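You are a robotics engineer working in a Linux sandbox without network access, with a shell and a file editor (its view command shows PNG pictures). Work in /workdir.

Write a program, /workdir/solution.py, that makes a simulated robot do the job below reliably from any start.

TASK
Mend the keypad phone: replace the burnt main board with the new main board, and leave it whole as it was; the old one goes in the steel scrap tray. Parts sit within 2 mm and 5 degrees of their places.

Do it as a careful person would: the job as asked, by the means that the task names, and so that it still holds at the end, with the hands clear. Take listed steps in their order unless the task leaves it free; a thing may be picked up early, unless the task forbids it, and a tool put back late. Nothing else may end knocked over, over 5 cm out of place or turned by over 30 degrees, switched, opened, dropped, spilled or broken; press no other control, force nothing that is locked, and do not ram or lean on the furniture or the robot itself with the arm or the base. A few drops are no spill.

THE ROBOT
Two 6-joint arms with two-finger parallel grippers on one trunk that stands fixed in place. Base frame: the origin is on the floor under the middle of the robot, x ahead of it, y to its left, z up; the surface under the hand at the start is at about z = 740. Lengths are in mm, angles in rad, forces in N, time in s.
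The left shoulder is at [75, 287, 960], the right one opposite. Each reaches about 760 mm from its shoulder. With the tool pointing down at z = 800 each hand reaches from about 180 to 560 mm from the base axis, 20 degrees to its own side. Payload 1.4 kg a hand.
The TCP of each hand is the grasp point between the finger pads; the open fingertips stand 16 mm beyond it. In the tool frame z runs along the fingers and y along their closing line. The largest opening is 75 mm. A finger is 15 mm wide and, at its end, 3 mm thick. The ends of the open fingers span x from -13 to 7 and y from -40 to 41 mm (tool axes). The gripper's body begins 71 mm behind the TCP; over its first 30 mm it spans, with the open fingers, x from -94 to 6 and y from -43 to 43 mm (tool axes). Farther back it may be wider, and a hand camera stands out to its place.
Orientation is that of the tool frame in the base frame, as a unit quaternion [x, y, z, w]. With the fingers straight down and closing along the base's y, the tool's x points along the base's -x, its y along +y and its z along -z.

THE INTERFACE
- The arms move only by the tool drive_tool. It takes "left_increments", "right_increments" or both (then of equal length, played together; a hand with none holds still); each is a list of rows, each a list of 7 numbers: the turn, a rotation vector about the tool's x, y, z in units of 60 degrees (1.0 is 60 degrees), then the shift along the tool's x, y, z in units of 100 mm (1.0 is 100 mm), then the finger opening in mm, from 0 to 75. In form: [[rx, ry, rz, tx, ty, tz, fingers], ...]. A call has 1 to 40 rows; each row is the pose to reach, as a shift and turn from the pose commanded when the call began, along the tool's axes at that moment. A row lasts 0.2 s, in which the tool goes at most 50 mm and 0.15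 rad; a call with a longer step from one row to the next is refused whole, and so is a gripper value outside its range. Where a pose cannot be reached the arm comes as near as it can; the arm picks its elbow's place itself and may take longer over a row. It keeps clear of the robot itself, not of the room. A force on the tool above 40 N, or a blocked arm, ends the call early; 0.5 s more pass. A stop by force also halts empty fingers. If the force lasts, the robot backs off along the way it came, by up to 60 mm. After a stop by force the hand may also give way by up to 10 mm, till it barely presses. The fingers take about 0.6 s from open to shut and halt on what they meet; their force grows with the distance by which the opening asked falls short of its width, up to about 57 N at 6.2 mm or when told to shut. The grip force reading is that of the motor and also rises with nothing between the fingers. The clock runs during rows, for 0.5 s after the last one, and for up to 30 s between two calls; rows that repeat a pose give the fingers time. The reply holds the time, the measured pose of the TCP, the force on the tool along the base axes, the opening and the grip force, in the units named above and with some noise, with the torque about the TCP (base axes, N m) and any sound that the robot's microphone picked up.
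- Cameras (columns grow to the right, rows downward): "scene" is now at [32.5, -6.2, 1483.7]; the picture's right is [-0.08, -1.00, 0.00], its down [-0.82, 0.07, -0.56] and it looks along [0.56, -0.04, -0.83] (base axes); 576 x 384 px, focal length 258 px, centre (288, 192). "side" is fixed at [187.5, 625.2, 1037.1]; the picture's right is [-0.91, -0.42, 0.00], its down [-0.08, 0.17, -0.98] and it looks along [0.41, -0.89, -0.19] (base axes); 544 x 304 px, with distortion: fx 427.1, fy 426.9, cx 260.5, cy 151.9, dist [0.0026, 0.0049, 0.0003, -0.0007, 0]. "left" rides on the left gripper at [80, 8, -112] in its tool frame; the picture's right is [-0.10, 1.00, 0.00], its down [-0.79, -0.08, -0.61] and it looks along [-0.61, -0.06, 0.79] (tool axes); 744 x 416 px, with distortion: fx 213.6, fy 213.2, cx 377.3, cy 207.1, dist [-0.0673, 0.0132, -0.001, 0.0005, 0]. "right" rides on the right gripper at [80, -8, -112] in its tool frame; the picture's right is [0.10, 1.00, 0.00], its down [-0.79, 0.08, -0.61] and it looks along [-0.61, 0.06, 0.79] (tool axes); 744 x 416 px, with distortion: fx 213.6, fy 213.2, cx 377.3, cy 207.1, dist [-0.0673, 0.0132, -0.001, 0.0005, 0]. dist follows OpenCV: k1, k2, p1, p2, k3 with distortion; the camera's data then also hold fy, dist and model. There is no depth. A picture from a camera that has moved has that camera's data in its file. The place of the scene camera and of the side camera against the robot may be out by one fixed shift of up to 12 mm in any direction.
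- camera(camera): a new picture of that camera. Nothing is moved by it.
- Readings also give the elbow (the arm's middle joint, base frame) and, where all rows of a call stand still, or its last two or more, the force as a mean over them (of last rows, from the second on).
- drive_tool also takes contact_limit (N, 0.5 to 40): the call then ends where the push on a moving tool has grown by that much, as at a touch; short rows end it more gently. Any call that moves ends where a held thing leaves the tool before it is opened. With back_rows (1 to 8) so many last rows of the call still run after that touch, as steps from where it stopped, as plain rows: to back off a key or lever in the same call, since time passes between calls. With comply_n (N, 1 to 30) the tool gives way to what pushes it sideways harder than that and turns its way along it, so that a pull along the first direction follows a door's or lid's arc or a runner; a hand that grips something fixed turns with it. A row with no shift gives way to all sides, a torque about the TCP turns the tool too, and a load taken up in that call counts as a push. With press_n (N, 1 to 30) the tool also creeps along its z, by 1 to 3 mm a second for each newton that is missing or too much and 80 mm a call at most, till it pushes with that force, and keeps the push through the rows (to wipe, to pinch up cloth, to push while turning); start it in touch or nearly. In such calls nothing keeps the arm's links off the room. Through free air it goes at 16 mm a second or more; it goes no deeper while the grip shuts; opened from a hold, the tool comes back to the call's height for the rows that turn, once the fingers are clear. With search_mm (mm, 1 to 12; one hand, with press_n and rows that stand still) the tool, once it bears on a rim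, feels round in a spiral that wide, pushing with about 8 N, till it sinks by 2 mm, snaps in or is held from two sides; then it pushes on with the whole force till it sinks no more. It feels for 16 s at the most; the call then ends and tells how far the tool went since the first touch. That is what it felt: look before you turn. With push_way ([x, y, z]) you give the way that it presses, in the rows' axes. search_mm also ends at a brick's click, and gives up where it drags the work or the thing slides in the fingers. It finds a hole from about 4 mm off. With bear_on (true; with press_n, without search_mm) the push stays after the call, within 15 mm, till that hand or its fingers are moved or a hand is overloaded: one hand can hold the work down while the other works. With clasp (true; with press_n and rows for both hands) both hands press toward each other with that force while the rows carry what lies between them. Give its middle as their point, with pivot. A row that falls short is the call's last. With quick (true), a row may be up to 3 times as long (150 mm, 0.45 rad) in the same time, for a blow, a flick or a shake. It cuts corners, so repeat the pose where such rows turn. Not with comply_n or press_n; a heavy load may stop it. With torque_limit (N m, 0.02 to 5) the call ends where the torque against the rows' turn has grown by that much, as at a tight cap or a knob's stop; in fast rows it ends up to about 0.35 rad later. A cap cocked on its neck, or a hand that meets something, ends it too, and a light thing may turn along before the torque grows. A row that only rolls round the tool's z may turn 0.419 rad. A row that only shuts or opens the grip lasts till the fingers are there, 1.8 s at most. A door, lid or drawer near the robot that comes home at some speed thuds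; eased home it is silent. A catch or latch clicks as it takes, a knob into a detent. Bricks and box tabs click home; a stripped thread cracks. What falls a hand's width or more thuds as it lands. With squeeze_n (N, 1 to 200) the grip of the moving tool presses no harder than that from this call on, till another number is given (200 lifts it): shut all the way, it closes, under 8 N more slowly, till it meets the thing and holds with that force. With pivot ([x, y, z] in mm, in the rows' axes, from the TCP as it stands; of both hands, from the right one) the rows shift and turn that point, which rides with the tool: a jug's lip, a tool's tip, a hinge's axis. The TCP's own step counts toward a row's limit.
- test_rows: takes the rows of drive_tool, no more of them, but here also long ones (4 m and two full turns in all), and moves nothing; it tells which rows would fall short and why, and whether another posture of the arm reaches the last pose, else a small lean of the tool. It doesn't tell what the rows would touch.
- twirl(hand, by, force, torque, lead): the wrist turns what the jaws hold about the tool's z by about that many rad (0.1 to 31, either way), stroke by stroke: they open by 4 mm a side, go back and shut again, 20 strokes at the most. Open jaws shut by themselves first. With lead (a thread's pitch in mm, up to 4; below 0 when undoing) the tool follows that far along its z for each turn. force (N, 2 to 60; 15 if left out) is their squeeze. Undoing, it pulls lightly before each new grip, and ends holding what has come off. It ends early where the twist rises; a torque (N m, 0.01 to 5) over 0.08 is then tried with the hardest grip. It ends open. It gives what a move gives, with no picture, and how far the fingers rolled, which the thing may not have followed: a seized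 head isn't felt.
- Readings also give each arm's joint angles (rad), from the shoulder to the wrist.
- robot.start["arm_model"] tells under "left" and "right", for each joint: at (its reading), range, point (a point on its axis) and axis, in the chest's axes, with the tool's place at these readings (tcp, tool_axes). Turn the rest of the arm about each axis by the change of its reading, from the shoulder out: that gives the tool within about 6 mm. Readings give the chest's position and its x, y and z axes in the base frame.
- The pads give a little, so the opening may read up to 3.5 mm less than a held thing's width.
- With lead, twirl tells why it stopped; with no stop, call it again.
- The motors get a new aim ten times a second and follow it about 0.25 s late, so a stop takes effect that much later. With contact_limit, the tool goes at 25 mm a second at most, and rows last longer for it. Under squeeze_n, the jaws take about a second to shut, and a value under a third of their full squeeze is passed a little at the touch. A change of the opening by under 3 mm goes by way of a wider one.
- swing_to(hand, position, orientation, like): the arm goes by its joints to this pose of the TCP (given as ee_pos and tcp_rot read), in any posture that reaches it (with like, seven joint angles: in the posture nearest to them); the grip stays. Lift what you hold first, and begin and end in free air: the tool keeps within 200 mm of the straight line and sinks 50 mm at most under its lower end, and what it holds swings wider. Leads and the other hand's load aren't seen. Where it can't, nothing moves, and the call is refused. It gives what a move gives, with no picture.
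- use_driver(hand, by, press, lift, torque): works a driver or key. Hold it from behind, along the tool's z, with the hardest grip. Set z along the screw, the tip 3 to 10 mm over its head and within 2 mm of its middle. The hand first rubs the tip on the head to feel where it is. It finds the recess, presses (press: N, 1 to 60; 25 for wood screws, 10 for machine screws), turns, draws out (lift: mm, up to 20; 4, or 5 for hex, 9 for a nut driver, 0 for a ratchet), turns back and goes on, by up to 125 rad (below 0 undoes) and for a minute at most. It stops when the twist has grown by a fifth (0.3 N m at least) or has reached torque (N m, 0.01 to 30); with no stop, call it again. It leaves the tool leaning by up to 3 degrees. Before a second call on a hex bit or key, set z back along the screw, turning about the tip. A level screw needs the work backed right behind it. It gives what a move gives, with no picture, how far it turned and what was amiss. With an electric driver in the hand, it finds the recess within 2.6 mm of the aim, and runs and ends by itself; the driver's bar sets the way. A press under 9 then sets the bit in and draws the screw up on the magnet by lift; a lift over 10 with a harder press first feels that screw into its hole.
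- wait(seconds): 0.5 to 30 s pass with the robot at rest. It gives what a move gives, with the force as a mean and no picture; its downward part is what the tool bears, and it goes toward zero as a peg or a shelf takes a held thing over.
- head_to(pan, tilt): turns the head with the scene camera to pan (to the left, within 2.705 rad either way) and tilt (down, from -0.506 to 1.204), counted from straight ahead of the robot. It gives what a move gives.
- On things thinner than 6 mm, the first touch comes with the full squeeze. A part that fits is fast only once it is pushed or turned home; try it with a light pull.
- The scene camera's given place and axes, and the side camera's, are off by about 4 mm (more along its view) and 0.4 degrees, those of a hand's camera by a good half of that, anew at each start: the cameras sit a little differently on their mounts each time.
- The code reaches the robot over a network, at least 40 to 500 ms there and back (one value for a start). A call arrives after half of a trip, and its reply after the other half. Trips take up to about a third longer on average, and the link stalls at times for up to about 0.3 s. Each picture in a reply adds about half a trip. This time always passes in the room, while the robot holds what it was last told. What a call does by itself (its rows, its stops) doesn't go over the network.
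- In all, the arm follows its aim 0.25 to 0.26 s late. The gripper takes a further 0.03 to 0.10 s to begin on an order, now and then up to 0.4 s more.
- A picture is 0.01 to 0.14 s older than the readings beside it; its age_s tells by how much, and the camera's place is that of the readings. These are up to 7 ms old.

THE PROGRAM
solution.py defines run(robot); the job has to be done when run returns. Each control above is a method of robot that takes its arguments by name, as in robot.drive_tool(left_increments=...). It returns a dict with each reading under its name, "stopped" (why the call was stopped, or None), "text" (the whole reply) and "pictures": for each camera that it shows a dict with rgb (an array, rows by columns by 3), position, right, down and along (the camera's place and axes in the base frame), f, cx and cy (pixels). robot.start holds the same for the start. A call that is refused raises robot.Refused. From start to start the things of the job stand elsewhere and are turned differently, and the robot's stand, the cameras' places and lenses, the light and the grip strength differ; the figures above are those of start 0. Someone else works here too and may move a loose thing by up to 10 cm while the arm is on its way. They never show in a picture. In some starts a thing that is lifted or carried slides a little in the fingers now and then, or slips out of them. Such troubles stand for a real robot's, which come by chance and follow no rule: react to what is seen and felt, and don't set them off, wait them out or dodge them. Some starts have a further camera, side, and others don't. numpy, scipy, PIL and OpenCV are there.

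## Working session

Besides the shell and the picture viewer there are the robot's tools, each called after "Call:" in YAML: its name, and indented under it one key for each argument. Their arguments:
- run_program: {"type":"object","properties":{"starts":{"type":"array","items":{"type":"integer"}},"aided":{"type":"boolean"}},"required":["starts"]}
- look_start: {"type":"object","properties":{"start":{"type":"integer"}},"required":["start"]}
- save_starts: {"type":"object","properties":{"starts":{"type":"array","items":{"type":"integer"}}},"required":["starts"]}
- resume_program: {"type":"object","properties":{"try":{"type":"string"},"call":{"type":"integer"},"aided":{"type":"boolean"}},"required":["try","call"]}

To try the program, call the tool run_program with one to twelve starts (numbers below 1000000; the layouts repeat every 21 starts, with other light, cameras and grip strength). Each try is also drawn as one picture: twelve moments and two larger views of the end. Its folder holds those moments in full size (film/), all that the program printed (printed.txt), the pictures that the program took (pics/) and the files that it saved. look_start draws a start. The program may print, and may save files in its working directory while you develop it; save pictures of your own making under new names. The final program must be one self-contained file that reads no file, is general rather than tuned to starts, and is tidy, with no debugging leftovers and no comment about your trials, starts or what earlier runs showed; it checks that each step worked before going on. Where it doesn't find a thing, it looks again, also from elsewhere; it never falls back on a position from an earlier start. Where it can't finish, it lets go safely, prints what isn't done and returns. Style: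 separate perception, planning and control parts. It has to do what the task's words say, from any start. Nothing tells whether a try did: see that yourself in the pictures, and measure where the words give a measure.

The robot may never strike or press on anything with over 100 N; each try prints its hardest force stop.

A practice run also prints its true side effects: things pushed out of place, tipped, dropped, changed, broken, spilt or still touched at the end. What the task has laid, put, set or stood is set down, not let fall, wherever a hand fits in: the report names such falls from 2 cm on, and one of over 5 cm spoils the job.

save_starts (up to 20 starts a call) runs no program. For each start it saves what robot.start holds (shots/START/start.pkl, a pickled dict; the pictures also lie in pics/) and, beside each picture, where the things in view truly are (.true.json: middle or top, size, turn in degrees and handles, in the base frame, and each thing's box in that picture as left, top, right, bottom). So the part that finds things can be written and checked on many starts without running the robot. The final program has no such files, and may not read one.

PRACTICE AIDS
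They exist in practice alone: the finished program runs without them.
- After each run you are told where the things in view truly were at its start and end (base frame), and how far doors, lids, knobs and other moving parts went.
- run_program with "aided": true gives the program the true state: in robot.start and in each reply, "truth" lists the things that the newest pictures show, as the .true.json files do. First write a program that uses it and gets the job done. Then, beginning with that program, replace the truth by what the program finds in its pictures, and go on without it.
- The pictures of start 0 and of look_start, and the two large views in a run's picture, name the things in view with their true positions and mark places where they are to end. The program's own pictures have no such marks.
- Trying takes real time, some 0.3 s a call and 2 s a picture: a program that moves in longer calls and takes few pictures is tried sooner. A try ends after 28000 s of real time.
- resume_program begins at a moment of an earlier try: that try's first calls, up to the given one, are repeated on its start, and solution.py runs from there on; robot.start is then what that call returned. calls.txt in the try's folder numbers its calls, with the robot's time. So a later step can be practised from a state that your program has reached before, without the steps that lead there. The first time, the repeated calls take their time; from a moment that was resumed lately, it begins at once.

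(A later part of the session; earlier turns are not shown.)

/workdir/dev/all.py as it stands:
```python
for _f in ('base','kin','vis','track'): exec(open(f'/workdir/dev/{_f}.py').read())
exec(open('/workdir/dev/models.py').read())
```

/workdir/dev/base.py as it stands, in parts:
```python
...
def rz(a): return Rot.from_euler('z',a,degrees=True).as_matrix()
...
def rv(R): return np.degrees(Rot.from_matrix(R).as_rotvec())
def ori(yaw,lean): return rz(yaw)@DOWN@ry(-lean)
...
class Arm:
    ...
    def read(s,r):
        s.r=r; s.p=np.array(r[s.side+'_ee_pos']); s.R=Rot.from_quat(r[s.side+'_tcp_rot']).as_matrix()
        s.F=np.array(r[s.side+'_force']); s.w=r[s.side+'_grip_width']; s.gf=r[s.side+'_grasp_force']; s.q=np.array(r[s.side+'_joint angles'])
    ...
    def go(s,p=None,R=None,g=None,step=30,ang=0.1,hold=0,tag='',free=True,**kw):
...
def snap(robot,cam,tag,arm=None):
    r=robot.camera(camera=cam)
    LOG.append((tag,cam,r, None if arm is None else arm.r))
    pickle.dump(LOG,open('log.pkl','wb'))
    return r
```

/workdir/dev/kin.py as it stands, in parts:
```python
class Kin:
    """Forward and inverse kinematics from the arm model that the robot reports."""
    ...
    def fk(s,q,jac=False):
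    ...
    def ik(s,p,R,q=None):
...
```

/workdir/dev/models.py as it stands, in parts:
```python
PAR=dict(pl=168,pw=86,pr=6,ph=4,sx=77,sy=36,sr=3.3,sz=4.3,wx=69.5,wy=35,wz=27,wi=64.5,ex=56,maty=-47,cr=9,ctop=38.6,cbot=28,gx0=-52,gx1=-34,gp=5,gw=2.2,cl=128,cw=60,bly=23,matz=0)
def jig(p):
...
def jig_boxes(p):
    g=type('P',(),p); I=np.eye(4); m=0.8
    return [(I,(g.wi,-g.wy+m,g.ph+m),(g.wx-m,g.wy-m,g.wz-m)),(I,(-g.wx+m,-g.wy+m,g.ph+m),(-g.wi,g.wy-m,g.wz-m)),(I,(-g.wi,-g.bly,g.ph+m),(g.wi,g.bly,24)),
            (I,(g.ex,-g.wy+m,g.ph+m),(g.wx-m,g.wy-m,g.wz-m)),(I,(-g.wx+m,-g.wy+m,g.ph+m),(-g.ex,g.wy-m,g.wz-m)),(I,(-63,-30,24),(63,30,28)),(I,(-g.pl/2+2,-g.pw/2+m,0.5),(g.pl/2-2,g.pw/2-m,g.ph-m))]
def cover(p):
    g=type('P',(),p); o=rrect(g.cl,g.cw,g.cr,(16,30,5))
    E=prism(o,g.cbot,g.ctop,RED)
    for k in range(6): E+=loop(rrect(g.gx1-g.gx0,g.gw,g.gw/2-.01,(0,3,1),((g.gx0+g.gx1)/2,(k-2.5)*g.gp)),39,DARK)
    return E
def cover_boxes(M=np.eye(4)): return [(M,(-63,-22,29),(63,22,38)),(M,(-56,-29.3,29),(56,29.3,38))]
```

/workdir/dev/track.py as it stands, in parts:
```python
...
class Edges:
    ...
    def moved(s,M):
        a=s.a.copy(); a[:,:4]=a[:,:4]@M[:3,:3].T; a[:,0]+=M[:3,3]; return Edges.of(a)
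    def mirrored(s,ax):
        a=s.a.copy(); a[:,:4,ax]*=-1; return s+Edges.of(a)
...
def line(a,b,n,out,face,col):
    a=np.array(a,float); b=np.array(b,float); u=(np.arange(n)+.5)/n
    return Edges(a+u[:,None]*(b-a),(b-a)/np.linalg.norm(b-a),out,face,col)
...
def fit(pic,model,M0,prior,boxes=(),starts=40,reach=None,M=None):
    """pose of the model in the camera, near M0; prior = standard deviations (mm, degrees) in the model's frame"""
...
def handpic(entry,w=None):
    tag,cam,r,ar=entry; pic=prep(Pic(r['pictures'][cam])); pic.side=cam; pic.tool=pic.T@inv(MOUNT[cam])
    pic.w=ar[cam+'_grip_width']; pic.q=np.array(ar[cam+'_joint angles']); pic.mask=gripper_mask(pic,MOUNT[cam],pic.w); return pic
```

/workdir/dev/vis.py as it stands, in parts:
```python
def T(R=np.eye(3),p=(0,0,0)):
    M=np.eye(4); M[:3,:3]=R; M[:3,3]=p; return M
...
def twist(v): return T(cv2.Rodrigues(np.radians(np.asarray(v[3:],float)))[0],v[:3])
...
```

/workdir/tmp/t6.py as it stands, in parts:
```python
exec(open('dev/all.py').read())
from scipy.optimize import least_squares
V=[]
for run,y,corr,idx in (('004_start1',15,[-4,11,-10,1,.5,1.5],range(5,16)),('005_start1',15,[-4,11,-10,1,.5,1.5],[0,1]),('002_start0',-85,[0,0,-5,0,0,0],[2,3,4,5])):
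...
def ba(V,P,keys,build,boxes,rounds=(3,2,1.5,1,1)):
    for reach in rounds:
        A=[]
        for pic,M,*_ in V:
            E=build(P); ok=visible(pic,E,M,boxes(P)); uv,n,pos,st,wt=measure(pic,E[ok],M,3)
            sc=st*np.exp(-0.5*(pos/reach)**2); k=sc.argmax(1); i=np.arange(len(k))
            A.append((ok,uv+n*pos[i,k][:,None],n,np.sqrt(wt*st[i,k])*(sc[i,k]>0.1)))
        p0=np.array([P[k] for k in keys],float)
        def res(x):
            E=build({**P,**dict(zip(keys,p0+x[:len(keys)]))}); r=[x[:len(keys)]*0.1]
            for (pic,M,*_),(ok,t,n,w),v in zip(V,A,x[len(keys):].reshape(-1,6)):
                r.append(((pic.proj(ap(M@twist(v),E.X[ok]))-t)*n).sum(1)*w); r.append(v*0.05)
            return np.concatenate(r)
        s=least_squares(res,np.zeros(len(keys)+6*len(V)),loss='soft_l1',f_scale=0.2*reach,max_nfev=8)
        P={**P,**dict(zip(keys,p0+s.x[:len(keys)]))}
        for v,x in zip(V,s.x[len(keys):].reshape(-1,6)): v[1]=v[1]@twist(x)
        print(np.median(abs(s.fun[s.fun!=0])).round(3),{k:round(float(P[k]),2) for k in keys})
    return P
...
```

View /workdir/tmp/m.png

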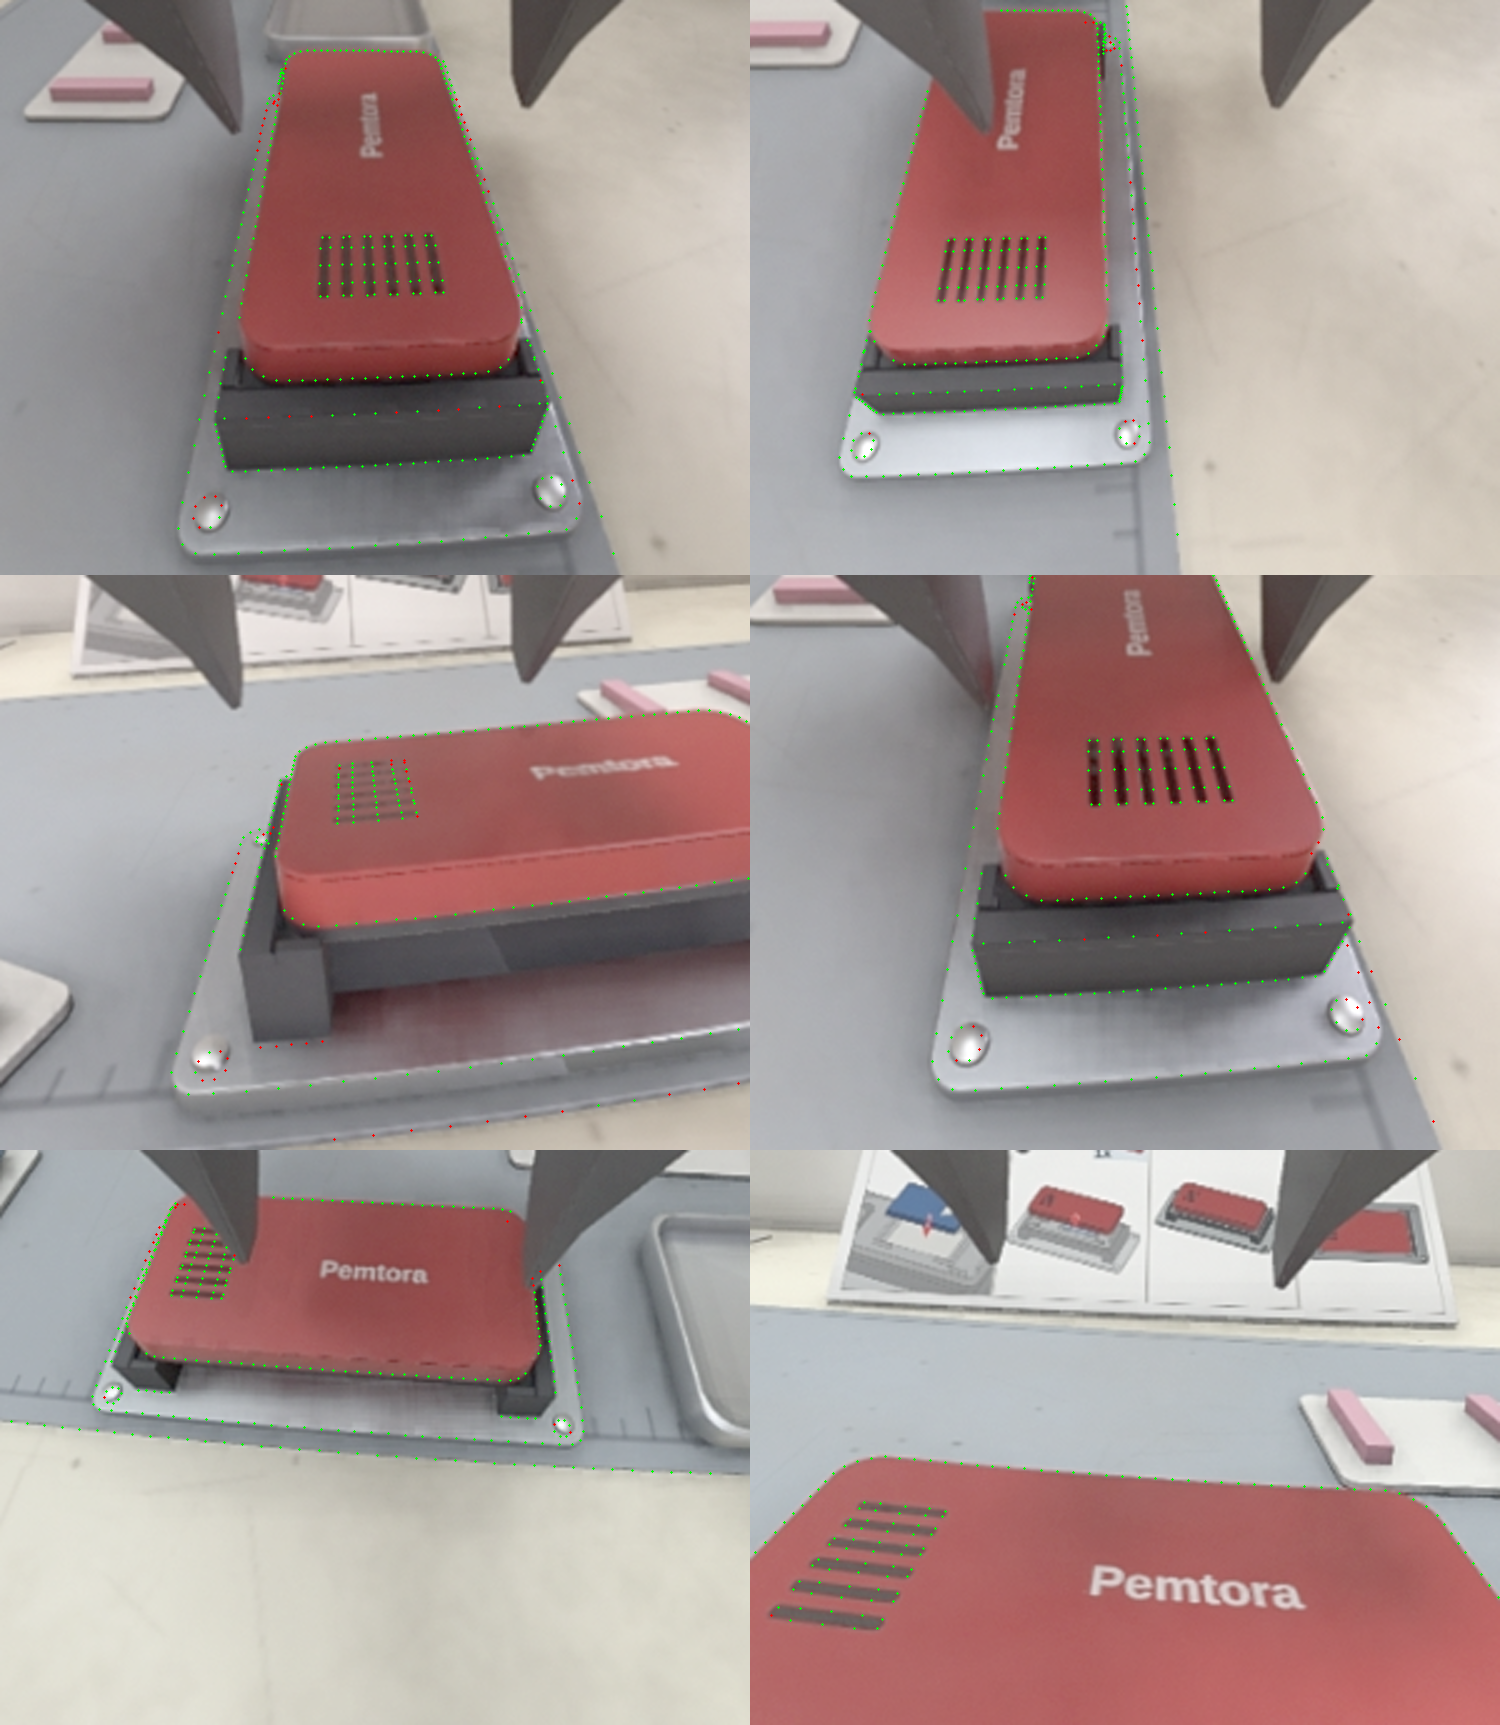

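```bash
cd /workdir
python3 - <<'EOF'
s=open('dev/models.py').read()
s=s.replace(s.split('\n')[0],"PAR=dict(pl=170,pw=83,pr=6,ph=6,sx=77.6,sy=36,sr=2.9,sz=6.2,wx=70.3,wy=33.5,wz=27,wi=64.5,ex=56,maty=-47.5,cr=9.3,ctop=38.5,cbot=28.2,gx0=-52.3,gx1=-35.1,gp=5,gw=2.2,cl=128,cw=59.7,bly=23,matz=0,gz=39)")
s=s.replace("(k-2.5)*g.gp)),39,DARK)","(k-2.5)*g.gp)),g.gz,DARK)")
open('dev/models.py','w').write(s)
s=open('tmp/t6.py').read()
i=s.index('def ba(');j=s.index('keys=[k')
open('dev/ba.py','w').write("from scipy.optimize import least_squares\n"+s[i:j].replace("max_nfev=8)","max_nfev=8,jac_sparsity=sp,tr_options=dict(atol=1e-10,btol=1e-10))").replace("        s=least_squares","        sp=np.zeros((len(res(np.zeros(len(keys)+6*len(V)))),len(keys)+6*len(V)),bool); sp[:,:len(keys)]=1; o=len(keys)\n        for i,a in enumerate(A): m=a[0].sum()+6; sp[o:o+m,len(keys)+6*i:len(keys)+6*i+6]=1; o+=m\n        s=least_squares").replace("        print(np.median","    if 1: print(np.median"))
EOF
echo "exec(open('/workdir/dev/ba.py').read())" >> dev/all.py
cat > tmp/t7.py <<'EOF'
exec(open('dev/all.py').read())
V,_=pickle.load(open('tmp/ba1.pkl','rb'))
keys=[k for k in PAR if k not in('cl','wi','bly','ex','gz')]
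P=ba(V,PAR,keys,lambda p:cover(p)+jig(p),lambda p:cover_boxes()+jig_boxes(p),(3,3,2,2,1.5,1,1,1))
for v in V[6:11]:
    pic,M,J,name,_=v
    f=fit(pic,cover(P)+jig(P),M,[1,1,1,1,1,1],cover_boxes()+jig_boxes(P),starts=10)
    print(name,'score %.2f rms %.2f'%(f.score,f.rms))
pickle.dump((V,P),open('tmp/ba2.pkl','wb'))
EOF
time python3 tmp/t7.py
cat > dev/e1.py <<'EOF'
def run(robot):
    global print
    real=print; print=lambda *a,**k:None
    L=Arm(robot,'left'); R=Arm(robot,'right')
    R.go([300,-250,950],ori(0,30))
    L.go([400,80,900],ori(-45,0))
    L.go([450,60,880],ori(-90,20))
    def s(tag):
        snap(robot,'left',(tag,L.cp.copy(),L.cR.copy()),L)
    L.go([507,10,825],ori(-90,25)); s('a'); s('a'); L.go(hold=4); s('h'); L.go(hold=4); s('h')
    for ax in (2,0,1):
        for d in (1,1,1,2,2,-1,-1,-1,-2,-2,-2,-2,2,2):
            L.go(L.cp+np.eye(3)[ax]*d,hold=1); s('xyz'[ax]+str(d))
    for ax in (0,1,2):
        for d in (1,1,-1,-1,-1,1):
            L.go(R=twist(np.r_[0,0,0,np.eye(3)[ax]*d])[:3,:3]@L.cR,hold=1); s('r'+'xyz'[ax]+str(d))
EOF
cat dev/base.py dev/vis.py dev/e1.py > solution.py
```

```text
0.128 {'pl': 170.03, 'pw': 83.93, 'pr': 6.6, 'ph': 4.99, 'sx': 78.74, 'sy': 35.28, 'sr': 1.83, 'sz': 4.46, 'wx': 70.52, 'wy': 33.58, 'wz': 26.4, 'maty': -47.25, 'cr': 8.86, 'ctop': 38.47, 'cbot': 27.53, 'gx0': -52.7, 'gx1': -35.4, 'gp': 4.97, 'gw': 2.21, 'cw': 59.33, 'matz': -3.05}
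004:11 score 0.88 rms 0.30
004:12 score 0.86 rms 0.27
004:13 score 0.79 rms 0.29
004:14 score 0.66 rms 0.30
004:15 score 0.68 rms 0.30
real	0m28.552s
user	0m25.486s
sys	0m0.868s
```

Call:
run_program:
  starts: [1]

```text
start 1: the program ran to its end; ended at 101 s after 130 calls; force stops 0; side effects: none; picture: runs/007_start1/film.png
truly, at the start (base frame, mm): new main board middle [485.0, 201.0, 758.0], turned -113.0 degrees; front shell middle [507.0, 15.0, 769.0], turned -90.0 degrees; red back cover middle [507.0, 15.0, 776.0], turned -90.0 degrees; scrap top [512.0, -180.0, 746.0], turned -90.0 degrees; parts stand middle [485.0, 201.0, 748.0], turned -113.0 degrees; steel scrap tray middle [512.0, -180.0, 751.0], turned -90.0 degrees; blue main board middle [538.0, 377.0, 755.0], turned -90.0 degrees
truly, at the end (base frame, mm): new main board middle [485.0, 201.0, 758.0], turned -113.0 degrees; front shell middle [507.0, 15.0, 769.0], turned -90.0 degrees; red back cover middle [507.0, 15.0, 776.0], turned -90.0 degrees; scrap top [512.0, -180.0, 746.0], turned -90.0 degrees; parts stand middle [485.0, 201.0, 748.0], turned -113.0 degrees; steel scrap tray middle [512.0, -180.0, 751.0], turned -90.0 degrees; parts stand middle [625.0, -155.0, 748.0], turned -90.0 degrees; leaflet middle [867.0, 59.0, 873.0], turned -92.0 degrees; blue main board middle [538.0, 377.0, 755.0], turned -90.0 degrees; white speaker cover middle [612.0, 389.0, 752.0], turned -90.0 degrees; parts stand middle [610.0, 425.0, 748.0], turned -90.0 degrees; black phone battery middle [538.0, 459.0, 757.0], turned -90.0 degrees; teal back cover middle [692.0, 425.0, 751.0], turned -90.0 degrees; grey board cover middle [612.0, 455.0, 753.0], turned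 -90.0 degrees
```

```bash
cd /workdir; cat > tmp/t8.py <<'EOF'
exec(open('dev/all.py').read())
_,P=pickle.load(open('tmp/ba1.pkl','rb'))
log=pickle.load(open('runs/007_start1/log.pkl','rb'))
J=T(rz(-90),[507,15,742]); corr=[-1,11,-10,1,5,1.3]
mod=cover(P)+jig(P); bx=cover_boxes()+jig_boxes(P)
np.set_printoptions(precision=1)
for e in log:
    (tag,cp,cR)=e[0]; pic=handpic(e)
    t=pic.tool.copy(); t[:3,3]+=corr[:3]; t[:3,:3]=twist(corr)[:3,:3]@t[:3,:3]
    f=fit(pic,mod,inv(t@MOUNT['left'])@J,[4,4,4,2,2,2],bx)
    tt=J@inv(f.M)@inv(MOUNT['left'])
    o=np.array([507,10,825]); R0=ori(-90,25)
    print('%-5s'%tag,'c',cp-o,'r',pic.tool[:3,3]-o,rv(pic.tool[:3,:3]@R0.T),'t-r',tt[:3,3]-pic.tool[:3,3],rv(tt[:3,:3]@pic.tool[:3,:3].T),'F',np.array(e[3]['left_force']).round(0))
EOF
time python3 tmp/t8.py | sed 's/  */ /g'
```

```text
Traceback (most recent call last):
  File "/workdir/tmp/t8.py", line 5, in <module>
    mod=cover(P)+jig(P); bx=cover_boxes()+jig_boxes(P)
        ~~~~~^^^
  File "<string>", line 23, in cover
AttributeError: type object 'P' has no attribute 'gz'. Did you mean: 'gp'?

real	0m1.475s
user	0m0.957s
sys	0m0.541s
```

```bash
cd /workdir; sed -i "s/^log=pickle/P['gz']=39\nlog=pickle/" tmp/t8.py; time python3 tmp/t8.py | sed 's/  */ /g'
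```

```text
a c [0. 0. 0.] r [ 1.5 -0.5 1.9] [ 0.1 -0.8 -0.1] t-r [-0.3 12.8 -9.8] [0.9 5. 1.4] F [-11. 6. -0.]
a c [0. 0. 0.] r [ 1.5 -0.5 2. ] [ 0.1 -0.8 -0.1] t-r [-0.3 12.8 -9.9] [0.9 5. 1.4] F [-11. 6. -0.]
h c [0. 0. 0.] r [ 1.5 -0.5 2. ] [ 0.1 -0.8 -0.1] t-r [-0.4 12.8 -9.9] [0.9 5. 1.4] F [-4. 2. -0.]
h c [0. 0. 0.] r [ 1.5 -0.6 2. ] [ 0.1 -0.8 -0.1] t-r [-0.4 12.8 -9.9] [0.9 5. 1.4] F [-2. 1. -1.]
z1 c [0. 0. 1.] r [ 1.6 -0.7 4. ] [ 0.1 -0.7 -0.1] t-r [-0.4 12.6 -9.9] [1. 4.9 1.5] F [-3. 2. 0.]
z1 c [0. 0. 2.] r [ 1.5 -0.3 4. ] [ 0.2 -0.6 -0.1] t-r [ -0.6 12.3 -10. ] [0.9 4.9 1.4] F [-2. 1. 0.]
z1 c [0. 0. 3.] r [ 1.7 -0.3 6.4] [ 0.2 -0.7 -0.1] t-r [ -0.6 12.2 -10.1] [0.9 5. 1.4] F [-4. 2. -1.]
z2 c [0. 0. 5.] r [ 1.3 -0.1 7. ] [ 0.2 -0.5 -0.1] t-r [ -0.8 12.2 -10.1] [1. 5. 1.4] F [-2. 1. -1.]
z2 c [0. 0. 7.] r [ 1.2 -0.4 9. ] [-0.1 -0.3 -0.1] t-r [ -1.3 11.4 -10.1] [1. 5. 1.3] F [ 0. -0. -0.]
z-1 c [0. 0. 6.] r [ 1. -0.7 8.9] [-0.1 -0.3 -0.1] t-r [ -1.2 11.6 -10.1] [1. 5. 1.3] F [-0. 1. 0.]
z-1 c [0. 0. 5.] r [ 1.2 -1.2 8.4] [-0.1 -0.4 -0.1] t-r [-1. 11.9 -9.9] [1. 5. 1.3] F [1. 0. 1.]
z-1 c [0. 0. 4.] r [ 1. -0.6 6.7] [-0.1 -0.3 -0.1] t-r [-1.1 11.7 -9.7] [0.9 5. 1.3] F [2. 0. 1.]
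z-2 c [0. 0. 2.] r [ 1.4 -1.1 6.3] [-0.2 -0.4 -0.1] t-r [-1. 11.8 -9.9] [1. 5. 1.3] F [ 0. -0. 1.]
z-2 c [0. 0. 0.] r [ 1.7 -1.2 4.8] [-0.2 -0.5 -0.1] t-r [-1. 11.7 -9.9] [1. 4.9 1.3] F [-2. 1. 1.]
z-2 c [ 0. 0. -2.] r [ 2.2 -1.7 4.6] [-0.3 -0.6 -0.1] t-r [-0.9 11.9 -9.8] [1. 5. 1.3] F [0. 0. 1.]
z-2 c [ 0. 0. -4.] r [ 1.8 -0.9 -0.8] [-0.1 -0.3 -0.1] t-r [ -1.5 11.6 -10. ] [0.9 5. 1.3] F [ 1. -1. 0.]
z2 c [ 0. 0. -2.] r [ 1.7 -0.7 -0.9] [-0.1 -0.3 -0.1] t-r [ -1.4 11.5 -10.1] [0.9 5. 1.2] F [1. 0. 0.]
z2 c [0. 0. 0.] r [ 0.9 -0.8 -0.2] [-0.1 -0.2 -0.1] t-r [ -1.1 11.9 -10. ] [0.8 5.1 1.3] F [-0. 1. -1.]
x1 c [1. 0. 0.] r [ 1.4 -1.2 1.5] [-0.1 -0.3 -0.1] t-r [-0.8 11.8 -9.8] [0.8 5. 1.3] F [-3. 1. -0.]
x1 c [2. 0. 0.] r [ 2.3 -0.8 2.4] [-0.2 -0.4 -0. ] t-r [-1.4 11.3 -9.8] [0.9 5. 1.2] F [-3. 2. 0.]
x1 c [3. 0. 0.] r [ 4. -1.3 3.6] [-0.2 -0.5 -0. ] t-r [-1.6 11. -9.8] [0.9 4.9 1.2] F [-4. 1. -0.]
x2 c [5. 0. 0.] r [ 5.4 -1.6 4. ] [-0.2 -0.4 0. ] t-r [ -1.7 10.8 -10.1] [0.8 5. 1.1] F [-4. 2. -1.]
x2 c [7. 0. 0.] r [ 8.2 -2.4 3.7] [-0.2 -0.5 0. ] t-r [ -1.7 10.7 -10.2] [0.9 5.1 1.1] F [-5. 2. -0.]
x-1 c [6. 0. 0.] r [ 6. -1.3 -0.3] [ 0. -0. 0.] t-r [ -1.7 10.7 -10.2] [0.9 5.1 1.2] F [-3. 2. 0.]
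x-1 c [5. 0. 0.] r [ 3.8 -0. -3.1] [0.3 0.4 0. ] t-r [ -1.7 10.8 -10.1] [0.8 5.1 1.2] F [-8. 4. -0.]
x-1 c [4. 0. 0.] r [ 3.2 -0.2 -3. ] [ 0.2 0.3 -0. ] t-r [ -1.6 11.2 -10.4] [0.8 5.1 1.2] F [ 6. -3. 0.]
x-2 c [2. 0. 0.] r [ 1.6 0. -3.5] [ 0.3 0.4 -0. ] t-r [ -1.5 11.8 -10.3] [0.9 5. 1.3] F [ 3. -2. -0.]
x-2 c [0. 0. 0.] r [ 0.3 -0. -2.6] [ 0.2 0.4 -0.1] t-r [ -1.2 12.3 -10.1] [0.9 5. 1.3] F [ 4. -2. -1.]
x-2 c [-2. 0. 0.] r [-2.2 0.6 -3.7] [ 0.2 0.4 -0. ] t-r [ -0.8 12.7 -10.3] [1. 5. 1.5] F [ 3. -2. -0.]
x-2 c [-4. 0. 0.] r [-3.1 0.6 -2.9] [ 0.2 0.3 -0.1] t-r [ -0.7 13. -10.1] [0.9 5. 1.5] F [ 4. -2. -0.]
x2 c [-2. 0. 0.] r [-1.6 0.3 -0.5] [ 0. 0. -0.] t-r [-0.6 12.5 -9.8] [0.9 5. 1.5] F [1. 0. 0.]
x2 c [0. 0. 0.] r [ 2. -1.2 5.1] [-0.4 -0.6 0. ] t-r [ -0.7 12. -10. ] [1. 4.9 1.4] F [-3. 2. -0.]
y1 c [0. 1. 0.] r [ 1.5 -0.5 4. ] [-0.3 -0.5 0. ] t-r [ -0.9 11.7 -10. ] [1. 5. 1.4] F [ 1. -1. 1.]
y1 c [0. 2. 0.] r [ 1.8 -0. 3.9] [-0.3 -0.5 0.1] t-r [-1.1 11.3 -9.9] [0.9 5. 1.3] F [0. 0. 1.]
y1 c [0. 3. 0.] r [1.7 0.4 3.4] [-0.2 -0.4 0.1] t-r [-1.3 10.9 -9.9] [1. 5. 1.3] F [ 0. -0. 1.]
y2 c [0. 5. 0.] r [ 0.2 3. -0.9] [0.1 0. 0.1] t-r [-1.9 10.5 -9.9] [0.8 5.1 1.2] F [ 2. -1. 0.]
y2 c [0. 7. 0.] r [-0.3 5.6 -3.4] [0.3 0.3 0.1] t-r [-1.9 10.5 -9.8] [0.9 5.1 1.2] F [ 3. -2. 1.]
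y-1 c [0. 6. 0.] r [-0.4 5.3 -3.2] [0.2 0.3 0. ] t-r [-1.6 10.8 -9.8] [0.8 5. 1.3] F [-2. 2. -2.]
y-1 c [0. 5. 0.] r [-0.4 4.4 -3.3] [ 0.2 0.2 -0. ] t-r [ -1.3 11.5 -10. ] [0.8 5.1 1.3] F [ 2. -2. -1.]
y-1 c [0. 4. 0.] r [-0.7 4.1 -3.3] [ 0.2 0.2 -0.1] t-r [ -1. 11.8 -10. ] [0.8 5.1 1.3] F [-0. 0. -1.]
y-2 c [0. 2. 0.] r [-0.5 3. -2.3] [ 0.1 0. -0.1] t-r [-0.5 12.4 -9.9] [0.9 5.1 1.4] F [-1. 1. -1.]
y-2 c [0. 0. 0.] r [ 2.3 -0.5 3.9] [-0.3 -0.6 -0. ] t-r [ -0.3 12.8 -10. ] [0.9 5. 1.4] F [-3. 2. 1.]
y-2 c [ 0. -2. 0.] r [ 2.6 -2.6 3.2] [-0.3 -0.5 -0.1] t-r [ -0.4 12.9 -10.1] [0.8 4.9 1.4] F [ 1. -1. 0.]
y-2 c [ 0. -4. 0.] r [ 1.2 -4.6 3.1] [-0.3 -0.4 -0. ] t-r [-0.3 13.2 -9.9] [0.9 5. 1.4] F [0. 1. 0.]
y2 c [ 0. -2. 0.] r [ 1.6 -3.6 3. ] [-0.3 -0.3 0. ] t-r [ -0.9 12.1 -10.1] [1. 5. 1.4] F [ 1. -1. 1.]
y2 c [0. 0. 0.] r [-1.1 -0.6 -2.1] [0.1 0.3 0.1] t-r [ -1.5 11.1 -10.2] [1. 5. 1.4] F [ 6. -3. -0.]
rx1 c [0. 0. 0.] r [ 0.2 -1.5 2.3] [ 0.4 -0.2 0.1] t-r [ -0.4 12.4 -10.1] [0.9 5. 1.5] F [-2. 1. -0.]
rx1 c [0. 0. 0.] r [ 1. -0.5 3. ] [ 1.4 -0.2 0.1] t-r [ -0.3 13. -10. ] [0.8 4.9 1.5] F [-3. 3. -0.]
rx-1 c [0. 0. 0.] r [-0.8 0.5 -2.1] [1.3 0.2 0.2] t-r [ -0.9 12.2 -10.1] [0.9 5. 1.4] F [-12. 6. 0.]
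rx-1 c [0. 0. 0.] r [-1.2 -0.8 -4.2] [0.3 0.3 0.1] t-r [ -1.8 11.2 -10.3] [0.9 5.1 1.3] F [ 3. -1. -1.]
rx-1 c [0. 0. 0.] r [-1.6 -0.5 -3.7] [-0.6 0.5 0.2] t-r [ -1.8 10.5 -10. ] [0.9 5.1 1.2] F [ 3. -2. 0.]
rx1 c [0. 0. 0.] r [-0.3 -1.6 0.6] [-0.5 0.1 0.1] t-r [-1.1 11.4 -9.8] [0.9 5. 1.4] F [-3. 1. -0.]
ry1 c [0. 0. 0.] r [ 1.1 -2.1 2.1] [-0.3 0.5 0.1] t-r [-1.4 11.3 -9.5] [0.9 5. 1.3] F [ 5. -3. 0.]
ry1 c [0. 0. 0.] r [ 0.7 -2.4 4.1] [-0.2 1.4 0.2] t-r [-1.6 10.7 -9.5] [0.9 5. 1.2] F [-4. 2. -1.]
ry-1 c [0. 0. 0.] r [-1.9 -0.8 -4.4] [0.2 1.8 0.1] t-r [-1.8 11.2 -9.9] [0.9 5.1 1.3] F [ 4. -1. -0.]
ry-1 c [0. 0. 0.] r [-1.8 -0.7 -3.3] [0.1 0.9 0.1] t-r [-1. 11.8 -9.9] [0.9 5.1 1.4] F [-9. 5. -0.]
ry-1 c [0. 0. 0.] r [-1.3 -0.4 -3.8] [-0.1 -0.3 0.1] t-r [ -0.9 12.1 -10.6] [1. 5. 1.5] F [10. -5. 1.]
ry1 c [0. 0. 0.] r [ 1.1 -1.3 3.4] [-0.3 -0.6 0.2] t-r [-0.7 11.9 -9.9] [0.9 5. 1.4] F [-2. 2. 0.]
rz1 c [0. 0. 0.] r [ 0.1 -1. -1.4] [-0.2 -0.1 0.9] t-r [ -1. 12.1 -10.2] [0.9 5.1 1.4] F [ 5. -2. -0.]
rz1 c [0. 0. 0.] r [-0.5 -1.1 -2.1] [-0.2 0.2 1.7] t-r [ -1. 12.1 -10.2] [0.9 5.1 1.3] F [ 3. -1. -0.]
rz-1 c [0. 0. 0.] r [-0.3 -1.6 -0.9] [-0.2 0. 1.3] t-r [ -0.7 12.5 -10.5] [0.8 5.1 1.4] F [ 3. -2. -1.]
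rz-1 c [0. 0. 0.] r [ 1.9 -1.3 3.3] [-0.3 -0.3 0.5] t-r [ -1.5 11.6 -10.3] [1. 5. 1.3] F [ 6. -5. 1.]
rz-1 c [0. 0. 0.] r [ 1.6 -1.5 2.8] [-0.2 -0.7 -0.8] t-r [ -1. 11.9 -10.2] [0.9 5. 1.3] F [ 1. -0. 0.]
rz1 c [0. 0. 0.] r [ 1.1 -1. 1.8] [-0.3 -0.4 -0.2] t-r [-1.2 11.5 -9.7] [0.8 5. 1.2] F [-0. 0. 1.]
real	0m8.157s
user	0m7.229s
sys	0m0.501s
```

```bash
cd /workdir
cat > tmp/t9.py <<'EOF'
exec(open('dev/all.py').read())
log=pickle.load(open('runs/007_start1/log.pkl','rb'))
K=Kin(pickle.load(open('shots/1/start.pkl','rb')),'left')
np.set_printoptions(precision=0)
pc=pm=None
for e in log:
    (tag,cp,cR)=e[0]; pic=handpic(e); q0=pic.q[[0,1,3,4,5,6]]
    qc=K.ik(cp,cR,q0)[0]; qm=K.ik(pic.tool[:3,3],pic.tool[:3,:3],q0)[0]
    if pc is not None: print('%-5s'%tag,'dc',np.rint((qc-pc)*1e3).astype(int),'dm',np.rint((qm-pm)*1e3).astype(int),'m-c',np.rint((qm-qc)*1e3).astype(int))
    pc,pm=qc,qm
print(K.fk(qm,True)[2][:3]/1)
EOF
time python3 tmp/t9.py | sed 's/  */ /g' | sed -n '3,46p;64,70p'
```

```text
h dc [0 0 0 0 0 0] dm [0 0 0 0 0 0] m-c [ 2 -8 8 -11 8 -1]
z1 dc [ 0 -1 -3 3 0 0] dm [ 0 3 -13 12 0 0] m-c [ 2 -5 -2 -2 8 -1]
z1 dc [ 0 -1 -3 3 0 0] dm [-1 0 0 2 0 0] m-c [ 2 -4 1 -4 8 -1]
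z1 dc [ 0 -1 -3 3 0 0] dm [ 0 -1 -8 8 0 0] m-c [ 2 -5 -4 1 8 -2]
z2 dc [ 0 -1 -6 7 0 0] dm [ 0 1 -4 6 0 0] m-c [ 2 -3 -3 0 8 -1]
z2 dc [ 0 -1 -6 7 0 0] dm [ -2 1 -10 9 -8 -1] m-c [ 0 -1 -6 2 1 -2]
z-1 dc [ 0 1 3 -4 0 0] dm [1 0 0 0 0 0] m-c [ 0 -1 -10 6 1 -2]
z-1 dc [ 0 0 3 -4 0 0] dm [ 1 0 3 -5 0 0] m-c [ 1 -1 -10 5 1 -1]
z-1 dc [ 0 1 3 -3 0 0] dm [-1 0 7 -5 0 0] m-c [ 0 -2 -6 3 1 -1]
z-2 dc [ 0 1 6 -7 0 0] dm [ 0 0 2 -4 0 0] m-c [ 1 -3 -10 6 0 -1]
z-2 dc [ 0 1 5 -7 0 0] dm [ 0 1 5 -7 0 1] m-c [ 1 -4 -11 6 1 -1]
z-2 dc [ 0 1 5 -7 0 0] dm [ 0 1 0 -3 0 0] m-c [ 1 -4 -16 9 1 -1]
z-2 dc [ 0 1 5 -7 0 0] dm [-1 7 7 -8 0 -1] m-c [ 0 2 -15 8 1 -2]
z2 dc [ 0 -1 -5 7 0 0] dm [0 0 1 0 0 0] m-c [ 0 3 -9 1 1 -1]
z2 dc [ 0 -1 -5 7 0 0] dm [ 1 -1 -1 4 0 0] m-c [ 1 3 -4 -1 0 -1]
x1 dc [ -1 6 -11 6 0 -1] dm [ 0 -1 -4 2 1 0] m-c [ 2 -4 3 -5 1 0]
x1 dc [ -1 6 -11 6 0 -1] dm [-2 2 -6 3 -1 -1] m-c [ 1 -9 8 -7 1 1]
x1 dc [ -1 6 -12 6 0 -1] dm [ -1 7 -18 9 0 0] m-c [ 1 -8 2 -4 1 1]
x2 dc [ -2 12 -24 12 0 -2] dm [ -1 11 -24 14 0 0] m-c [ 3 -9 2 -3 1 3]
x2 dc [ -2 13 -25 13 0 -2] dm [ -1 19 -35 15 0 -1] m-c [ 3 -3 -8 -1 2 4]
x-1 dc [ 1 -6 13 -6 0 1] dm [ 0 0 14 -5 0 0] m-c [ 2 4 -6 1 1 3]
x-1 dc [ 1 -6 12 -6 0 1] dm [ 0 -3 16 -5 0 0] m-c [ 1 7 -2 2 1 2]
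x-1 dc [ 1 -6 12 -6 0 1] dm [ 1 -3 6 -4 0 0] m-c [ 1 10 -7 5 1 1]
x-2 dc [ 2 -12 23 -12 0 2] dm [ 1 -9 18 -9 0 0] m-c [ 1 13 -13 8 0 0]
x-2 dc [ 2 -12 23 -12 0 2] dm [ 1 -9 14 -6 0 1] m-c [ 0 16 -21 13 0 -2]
x-2 dc [ 2 -11 22 -11 0 2] dm [ 1 -15 34 -19 0 2] m-c [-1 12 -9 6 -1 -2]
x-2 dc [ 2 -11 21 -11 0 2] dm [ 1 -8 12 -6 1 1] m-c [ -2 15 -19 11 0 -3]
x2 dc [ -2 11 -21 11 0 -2] dm [-1 -2 -4 1 0 0] m-c [-1 2 -2 1 0 -1]
x2 dc [ -2 11 -22 11 0 -2] dm [ -1 2 -24 9 0 0] m-c [ 0 -7 -5 -1 0 1]
y1 dc [-2 -3 6 -2 0 -2] dm [-1 0 4 -1 0 0] m-c [ 1 -4 -7 1 0 2]
y1 dc [-2 -3 6 -2 0 -2] dm [-1 0 0 0 0 -1] m-c [ 2 -1 -12 2 1 3]
y1 dc [-2 -3 6 -2 0 -2] dm [-1 0 3 -2 0 0] m-c [ 3 1 -14 3 1 5]
y2 dc [-3 -6 11 -4 -1 -4] dm [-3 2 13 -3 0 -3] m-c [ 3 8 -12 3 2 5]
y2 dc [-3 -6 11 -4 -1 -4] dm [-4 0 9 -2 0 -5] m-c [ 3 14 -14 5 3 4]
y-1 dc [ 2 3 -5 2 0 2] dm [ 1 -1 1 0 0 0] m-c [ 2 11 -9 3 2 2]
y-1 dc [ 2 3 -5 2 0 2] dm [ 1 0 1 -3 0 0] m-c [ 2 8 -3 -1 2 1]
y-1 dc [ 2 3 -6 2 0 2] dm [1 0 0 0 0 0] m-c [ 1 5 3 -3 1 -1]
y-2 dc [ 3 6 -11 4 1 4] dm [ 2 -1 -2 0 0 1] m-c [-1 -1 11 -7 1 -3]
y-2 dc [ 3 6 -11 4 1 4] dm [ 3 1 -24 8 0 4] m-c [-1 -7 -2 -3 0 -2]
y-2 dc [ 3 6 -12 4 1 3] dm [ 3 12 -20 9 0 3] m-c [ -2 -1 -10 1 -1 -3]
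y-2 dc [ 3 6 -12 4 1 3] dm [ 4 1 -1 0 0 5] m-c [-1 -6 1 -3 -2 -1]
y2 dc [-3 -6 12 -4 -1 -3] dm [-2 1 -1 2 0 -1] m-c [ 1 0 -11 3 -1 2]
y2 dc [-3 -6 11 -4 -1 -3] dm [-2 -2 22 -6 0 -1] m-c [ 2 5 -1 0 -1 4]
rx1 dc [ 5 13 -28 23 16 2] dm [ 3 0 -18 13 10 1] m-c [ 0 -8 9 -9 -6 4]
[[-291. -115. -229. -208. 90. -44.]
 [-448. 67. 133. 121. 142. 0.]
 [ -0. -514. -285. -34. -26. -0.]]
real	0m1.880s
user	0m1.662s
sys	0m0.314s
```

```bash
cd /workdir; cat > dev/e1.py <<'EOF'
def play(A,poses,g=75):
    rows=[[*map(float,rv(A.cR.T@R)/60),*map(float,A.cR.T@(p-A.cp)/100),g] for p,R in poses]
    r=A.robot.drive_tool(**{A.side+'_increments':rows}); A.read(r); A.cp,A.cR=poses[-1]
    return r
def run(robot):
    global print
    real=print; print=lambda *a,**k:None
    L=Arm(robot,'left'); R=Arm(robot,'right'); K=Kin(robot.start,'left')
    R.go([300,-250,950],ori(0,30))
    L.go([400,80,900],ori(-45,0))
    L.go([450,60,880],ori(-90,20))
    rng=np.random.default_rng(1)
    p0=np.array([507,10,840.]); R0=ori(-90,25); q0=K.ik(p0,R0,L.q[[0,1,3,4,5,6]])[0]
    d=np.array([4,13,15,10,8,5])*1e-3
    sg=np.array([1,1,-1,1,1,1]); sd=np.array([1,1,1,-1,1,1])
    def dith(k,decay,rep,sg):
        return [sg*d*k*a*(-1)**i for i,a in enumerate(decay) for _ in range(rep)]
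    modes={
     'plain':[0*d]*3,
     'appr':[-sd*d*3*a for a in (1,1,1,.75,.5,.25,0,0)],
     'apprslow':[-sd*d*3*a for a in (1,1,*np.linspace(1,0,12),0)],
     'apprfast':[-sd*d*3*a for a in (1,1,1,0,0,0)],
     'd1':dith(2.5,np.linspace(1,0,16),1,sg),
     'd2':dith(2,np.linspace(1,0,12),2,sg),
     'd1b':dith(2.5,np.linspace(1,0,16),1,sd),
     'd1c':dith(4,np.linspace(1,0,30),1,sg),
     'd3':dith(1.6,np.linspace(1,0,10),3,sg),
    }
    for name,seq in modes.items():
        E=[];Q=[]
        for k in range(8):
            L.go(p0+rng.normal(size=3)*6,twist(np.r_[0,0,0,rng.normal(size=3)])[:3,:3]@R0,free=False)
            p=p0+rng.normal(size=3)*2; q=K.ik(p,R0,q0)[0]
            play(L,[K.fk(q+x) for x in seq])
            E.append(np.r_[L.p-p,rv(L.R@R0.T)]); Q.append((K.ik(L.p,L.R,q)[0]-q)*1e3)
        real(name,'mean',np.mean(E,0),'sd',np.std(E,0),'q',np.mean(Q,0).round(0),np.std(Q,0).round(1))
EOF
cat dev/base.py dev/kin.py dev/vis.py dev/e1.py > solution.py
```

```text
(no output)
```

Call:
run_program:
  starts: [1]
  aided: true

```text
start 1: the program crashed; ended at 204 s after 101 calls; force stops 0; side effects: none; picture: runs/008_start1/film.png
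truly, at the start (base frame, mm): new main board middle [485.0, 201.0, 758.0], turned -113.0 degrees; front shell middle [507.0, 15.0, 769.0], turned -90.0 degrees; red back cover middle [507.0, 15.0, 776.0], turned -90.0 degrees; scrap top [512.0, -180.0, 746.0], turned -90.0 degrees; parts stand middle [485.0, 201.0, 748.0], turned -113.0 degrees; steel scrap tray middle [512.0, -180.0, 751.0], turned -90.0 degrees; blue main board middle [538.0, 377.0, 755.0], turned -90.0 degrees
truly, at the end (base frame, mm): new main board middle [485.0, 201.0, 758.0], turned -113.0 degrees; front shell middle [507.0, 15.0, 769.0], turned -90.0 degrees; red back cover middle [507.0, 15.0, 776.0], turned -90.0 degrees; scrap top [512.0, -180.0, 746.0], turned -90.0 degrees; parts stand middle [485.0, 201.0, 748.0], turned -113.0 degrees; steel scrap tray middle [512.0, -180.0, 751.0], turned -90.0 degrees; parts stand middle [625.0, -155.0, 748.0], turned -90.0 degrees; leaflet middle [867.0, 59.0, 873.0], turned -92.0 degrees; blue main board middle [538.0, 377.0, 755.0], turned -90.0 degrees; white speaker cover middle [612.0, 389.0, 752.0], turned -90.0 degrees; parts stand middle [610.0, 425.0, 748.0], turned -90.0 degrees; black phone battery middle [538.0, 459.0, 757.0], turned -90.0 degrees; teal back cover middle [692.0, 425.0, 751.0], turned -90.0 degrees
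plain mean [-0.72  0.22 -1.68  0.14  0.14 -0.07] sd [0.74 1.17 2.95 0.28 0.43 0.15] q [ 1.  1.  3. -1.  1. -1.] [ 2.7 11.3 13.4 10.8  3.2  2.8]
appr mean [ 0.6   0.24  0.86 -0.28 -0.03  0.03] sd [0.93 0.62 0.88 0.08 0.07 0.08] q [-2. -2.  1. -2. -4. -1.] [ 0.9  5.6 13.4  7.8  1.   1.7]
apprslow mean [ 1.24  0.27  1.98 -0.25 -0.14 -0.02] sd [0.78 0.59 0.84 0.09 0.13 0.11] q [-3. -1. -5.  3. -3. -2.] [1.  3.8 7.4 2.9 1.9 2.5]
apprfast mean [ 1.08  1.01  2.62 -0.26 -0.21 -0.09] sd [1.   0.82 1.52 0.1  0.22 0.06] q [-3. -6.  1.  1. -3. -5.] [1.2 3.7 9.9 6.9 1.2 1.3]
d1 mean [ 0.06  0.45 -2.09  0.08  0.11  0.07] sd [0.51 0.67 1.45 0.13 0.2  0.07] q [-1.  3.  2. -3.  0.  0.] [1.  3.  3.3 3.4 1.3 1.6]
d2 mean [ 0.02  0.59 -0.93  0.05  0.02  0.09] sd [0.85 0.42 2.01 0.13 0.19 0.15] q [-1. -1.  5. -4.  1.  1.] [0.9 2.7 7.1 4.1 1.5 2.9]
Traceback (most recent call last):
  File "solution.py", line 156, in run
    play(L,[K.fk(q+x) for x in seq])
    ~~~~^^^^^^^^^^^^^^^^^^^^^^^^^^^^
  File "solution.py", line 125, in play
    r=A.robot.drive_tool(**{A.side+'_increments':rows}); A.read(r); A.cp,A.cR=poses[-1]
Refused: row 2 steps farther than a row can; nothing moved
```

```bash
cd /workdir
cat > tmp/t10.py <<'EOF'
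exec(open('dev/all.py').read())
FP=dict(ax=-3.5,az=8.5,bx=-11,bz=3,cx=-45,cz=-32,dx=1,dz=8,dy=1.2,ex=2,ey=6,ez=-9,fx=5,fy=19,fz=-48)
def fingers(p,w):
    g=type('P',(),p); A=(g.ax,0,g.az);B=(g.bx,0,g.bz);C=(g.cx,0,g.cz);D=(g.dx,g.dy,g.dz);E=(g.ex,g.ey,g.ez);F=(g.fx,g.fy,g.fz)
    e=line(A,B,4,(0,-1,0),None,DARK)+line(B,C,16,(0,-1,0),None,DARK)+line(D,E,12,(0,1,0),None,DARK)+line(E,F,16,(0,1,0),None,DARK)
    e+=line((g.dx,0,g.dz),D,2,(0.6,0,0.8),None,DARK)
    return e.moved(T(p=(0,w/2,0))).mirrored(1)
log=pickle.load(open('runs/003_start0/log.pkl','rb'))
pic=handpic(log[0]); pic.mask=None; Ci=inv(MOUNT['right']); C=MOUNT['right']
# silhouette corners, picked in the enlarged picture
def px(x,y): return np.array([(1439-x+.5)/4-.5+200,(999-y+.5)/4-.5+90])
def hit(uv,n,d):
    r=C[:3,:3]@pic.ray(uv)[0]; o=C[:3,3]; return o+r*(d-o@n)/(r@n)
for name,pts,sg in (('picleft',[(518,619),(532,572),(531,200),(502,622),(430,520),(182,278)],1),('picright',[(961,657),(955,612),(1004,260),(975,662),(1048,573),(1297,380)],-1)):
    for k,q in enumerate(pts):
        X=hit(px(*q),np.array([0,1,0]),sg*37.4) if k<3 else hit(px(*q),np.array([1,0,0.07]),1.5)
        print(name,k,X-[0,sg*37.4,0])
EOF
python3 tmp/t10.py
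```

```text
picleft 0 [ 4.24  0.   15.66]
picleft 1 [-6.04  0.   15.85]
picleft 2 [-44.12   0.   -36.27]
picleft 3 [-0.24  6.09 24.87]
picleft 4 [ 2.09  9.81 -8.49]
picleft 5 [  5.37  25.2  -55.23]
picright 0 [9.72 0.   6.62]
picright 1 [0.11 0.   8.41]
picright 2 [-32.34   0.   -37.9 ]
picright 3 [-0.25 -7.11 24.93]
picright 4 [  2.   -10.72  -7.11]
picright 5 [  5.03 -25.36 -50.4 ]
```

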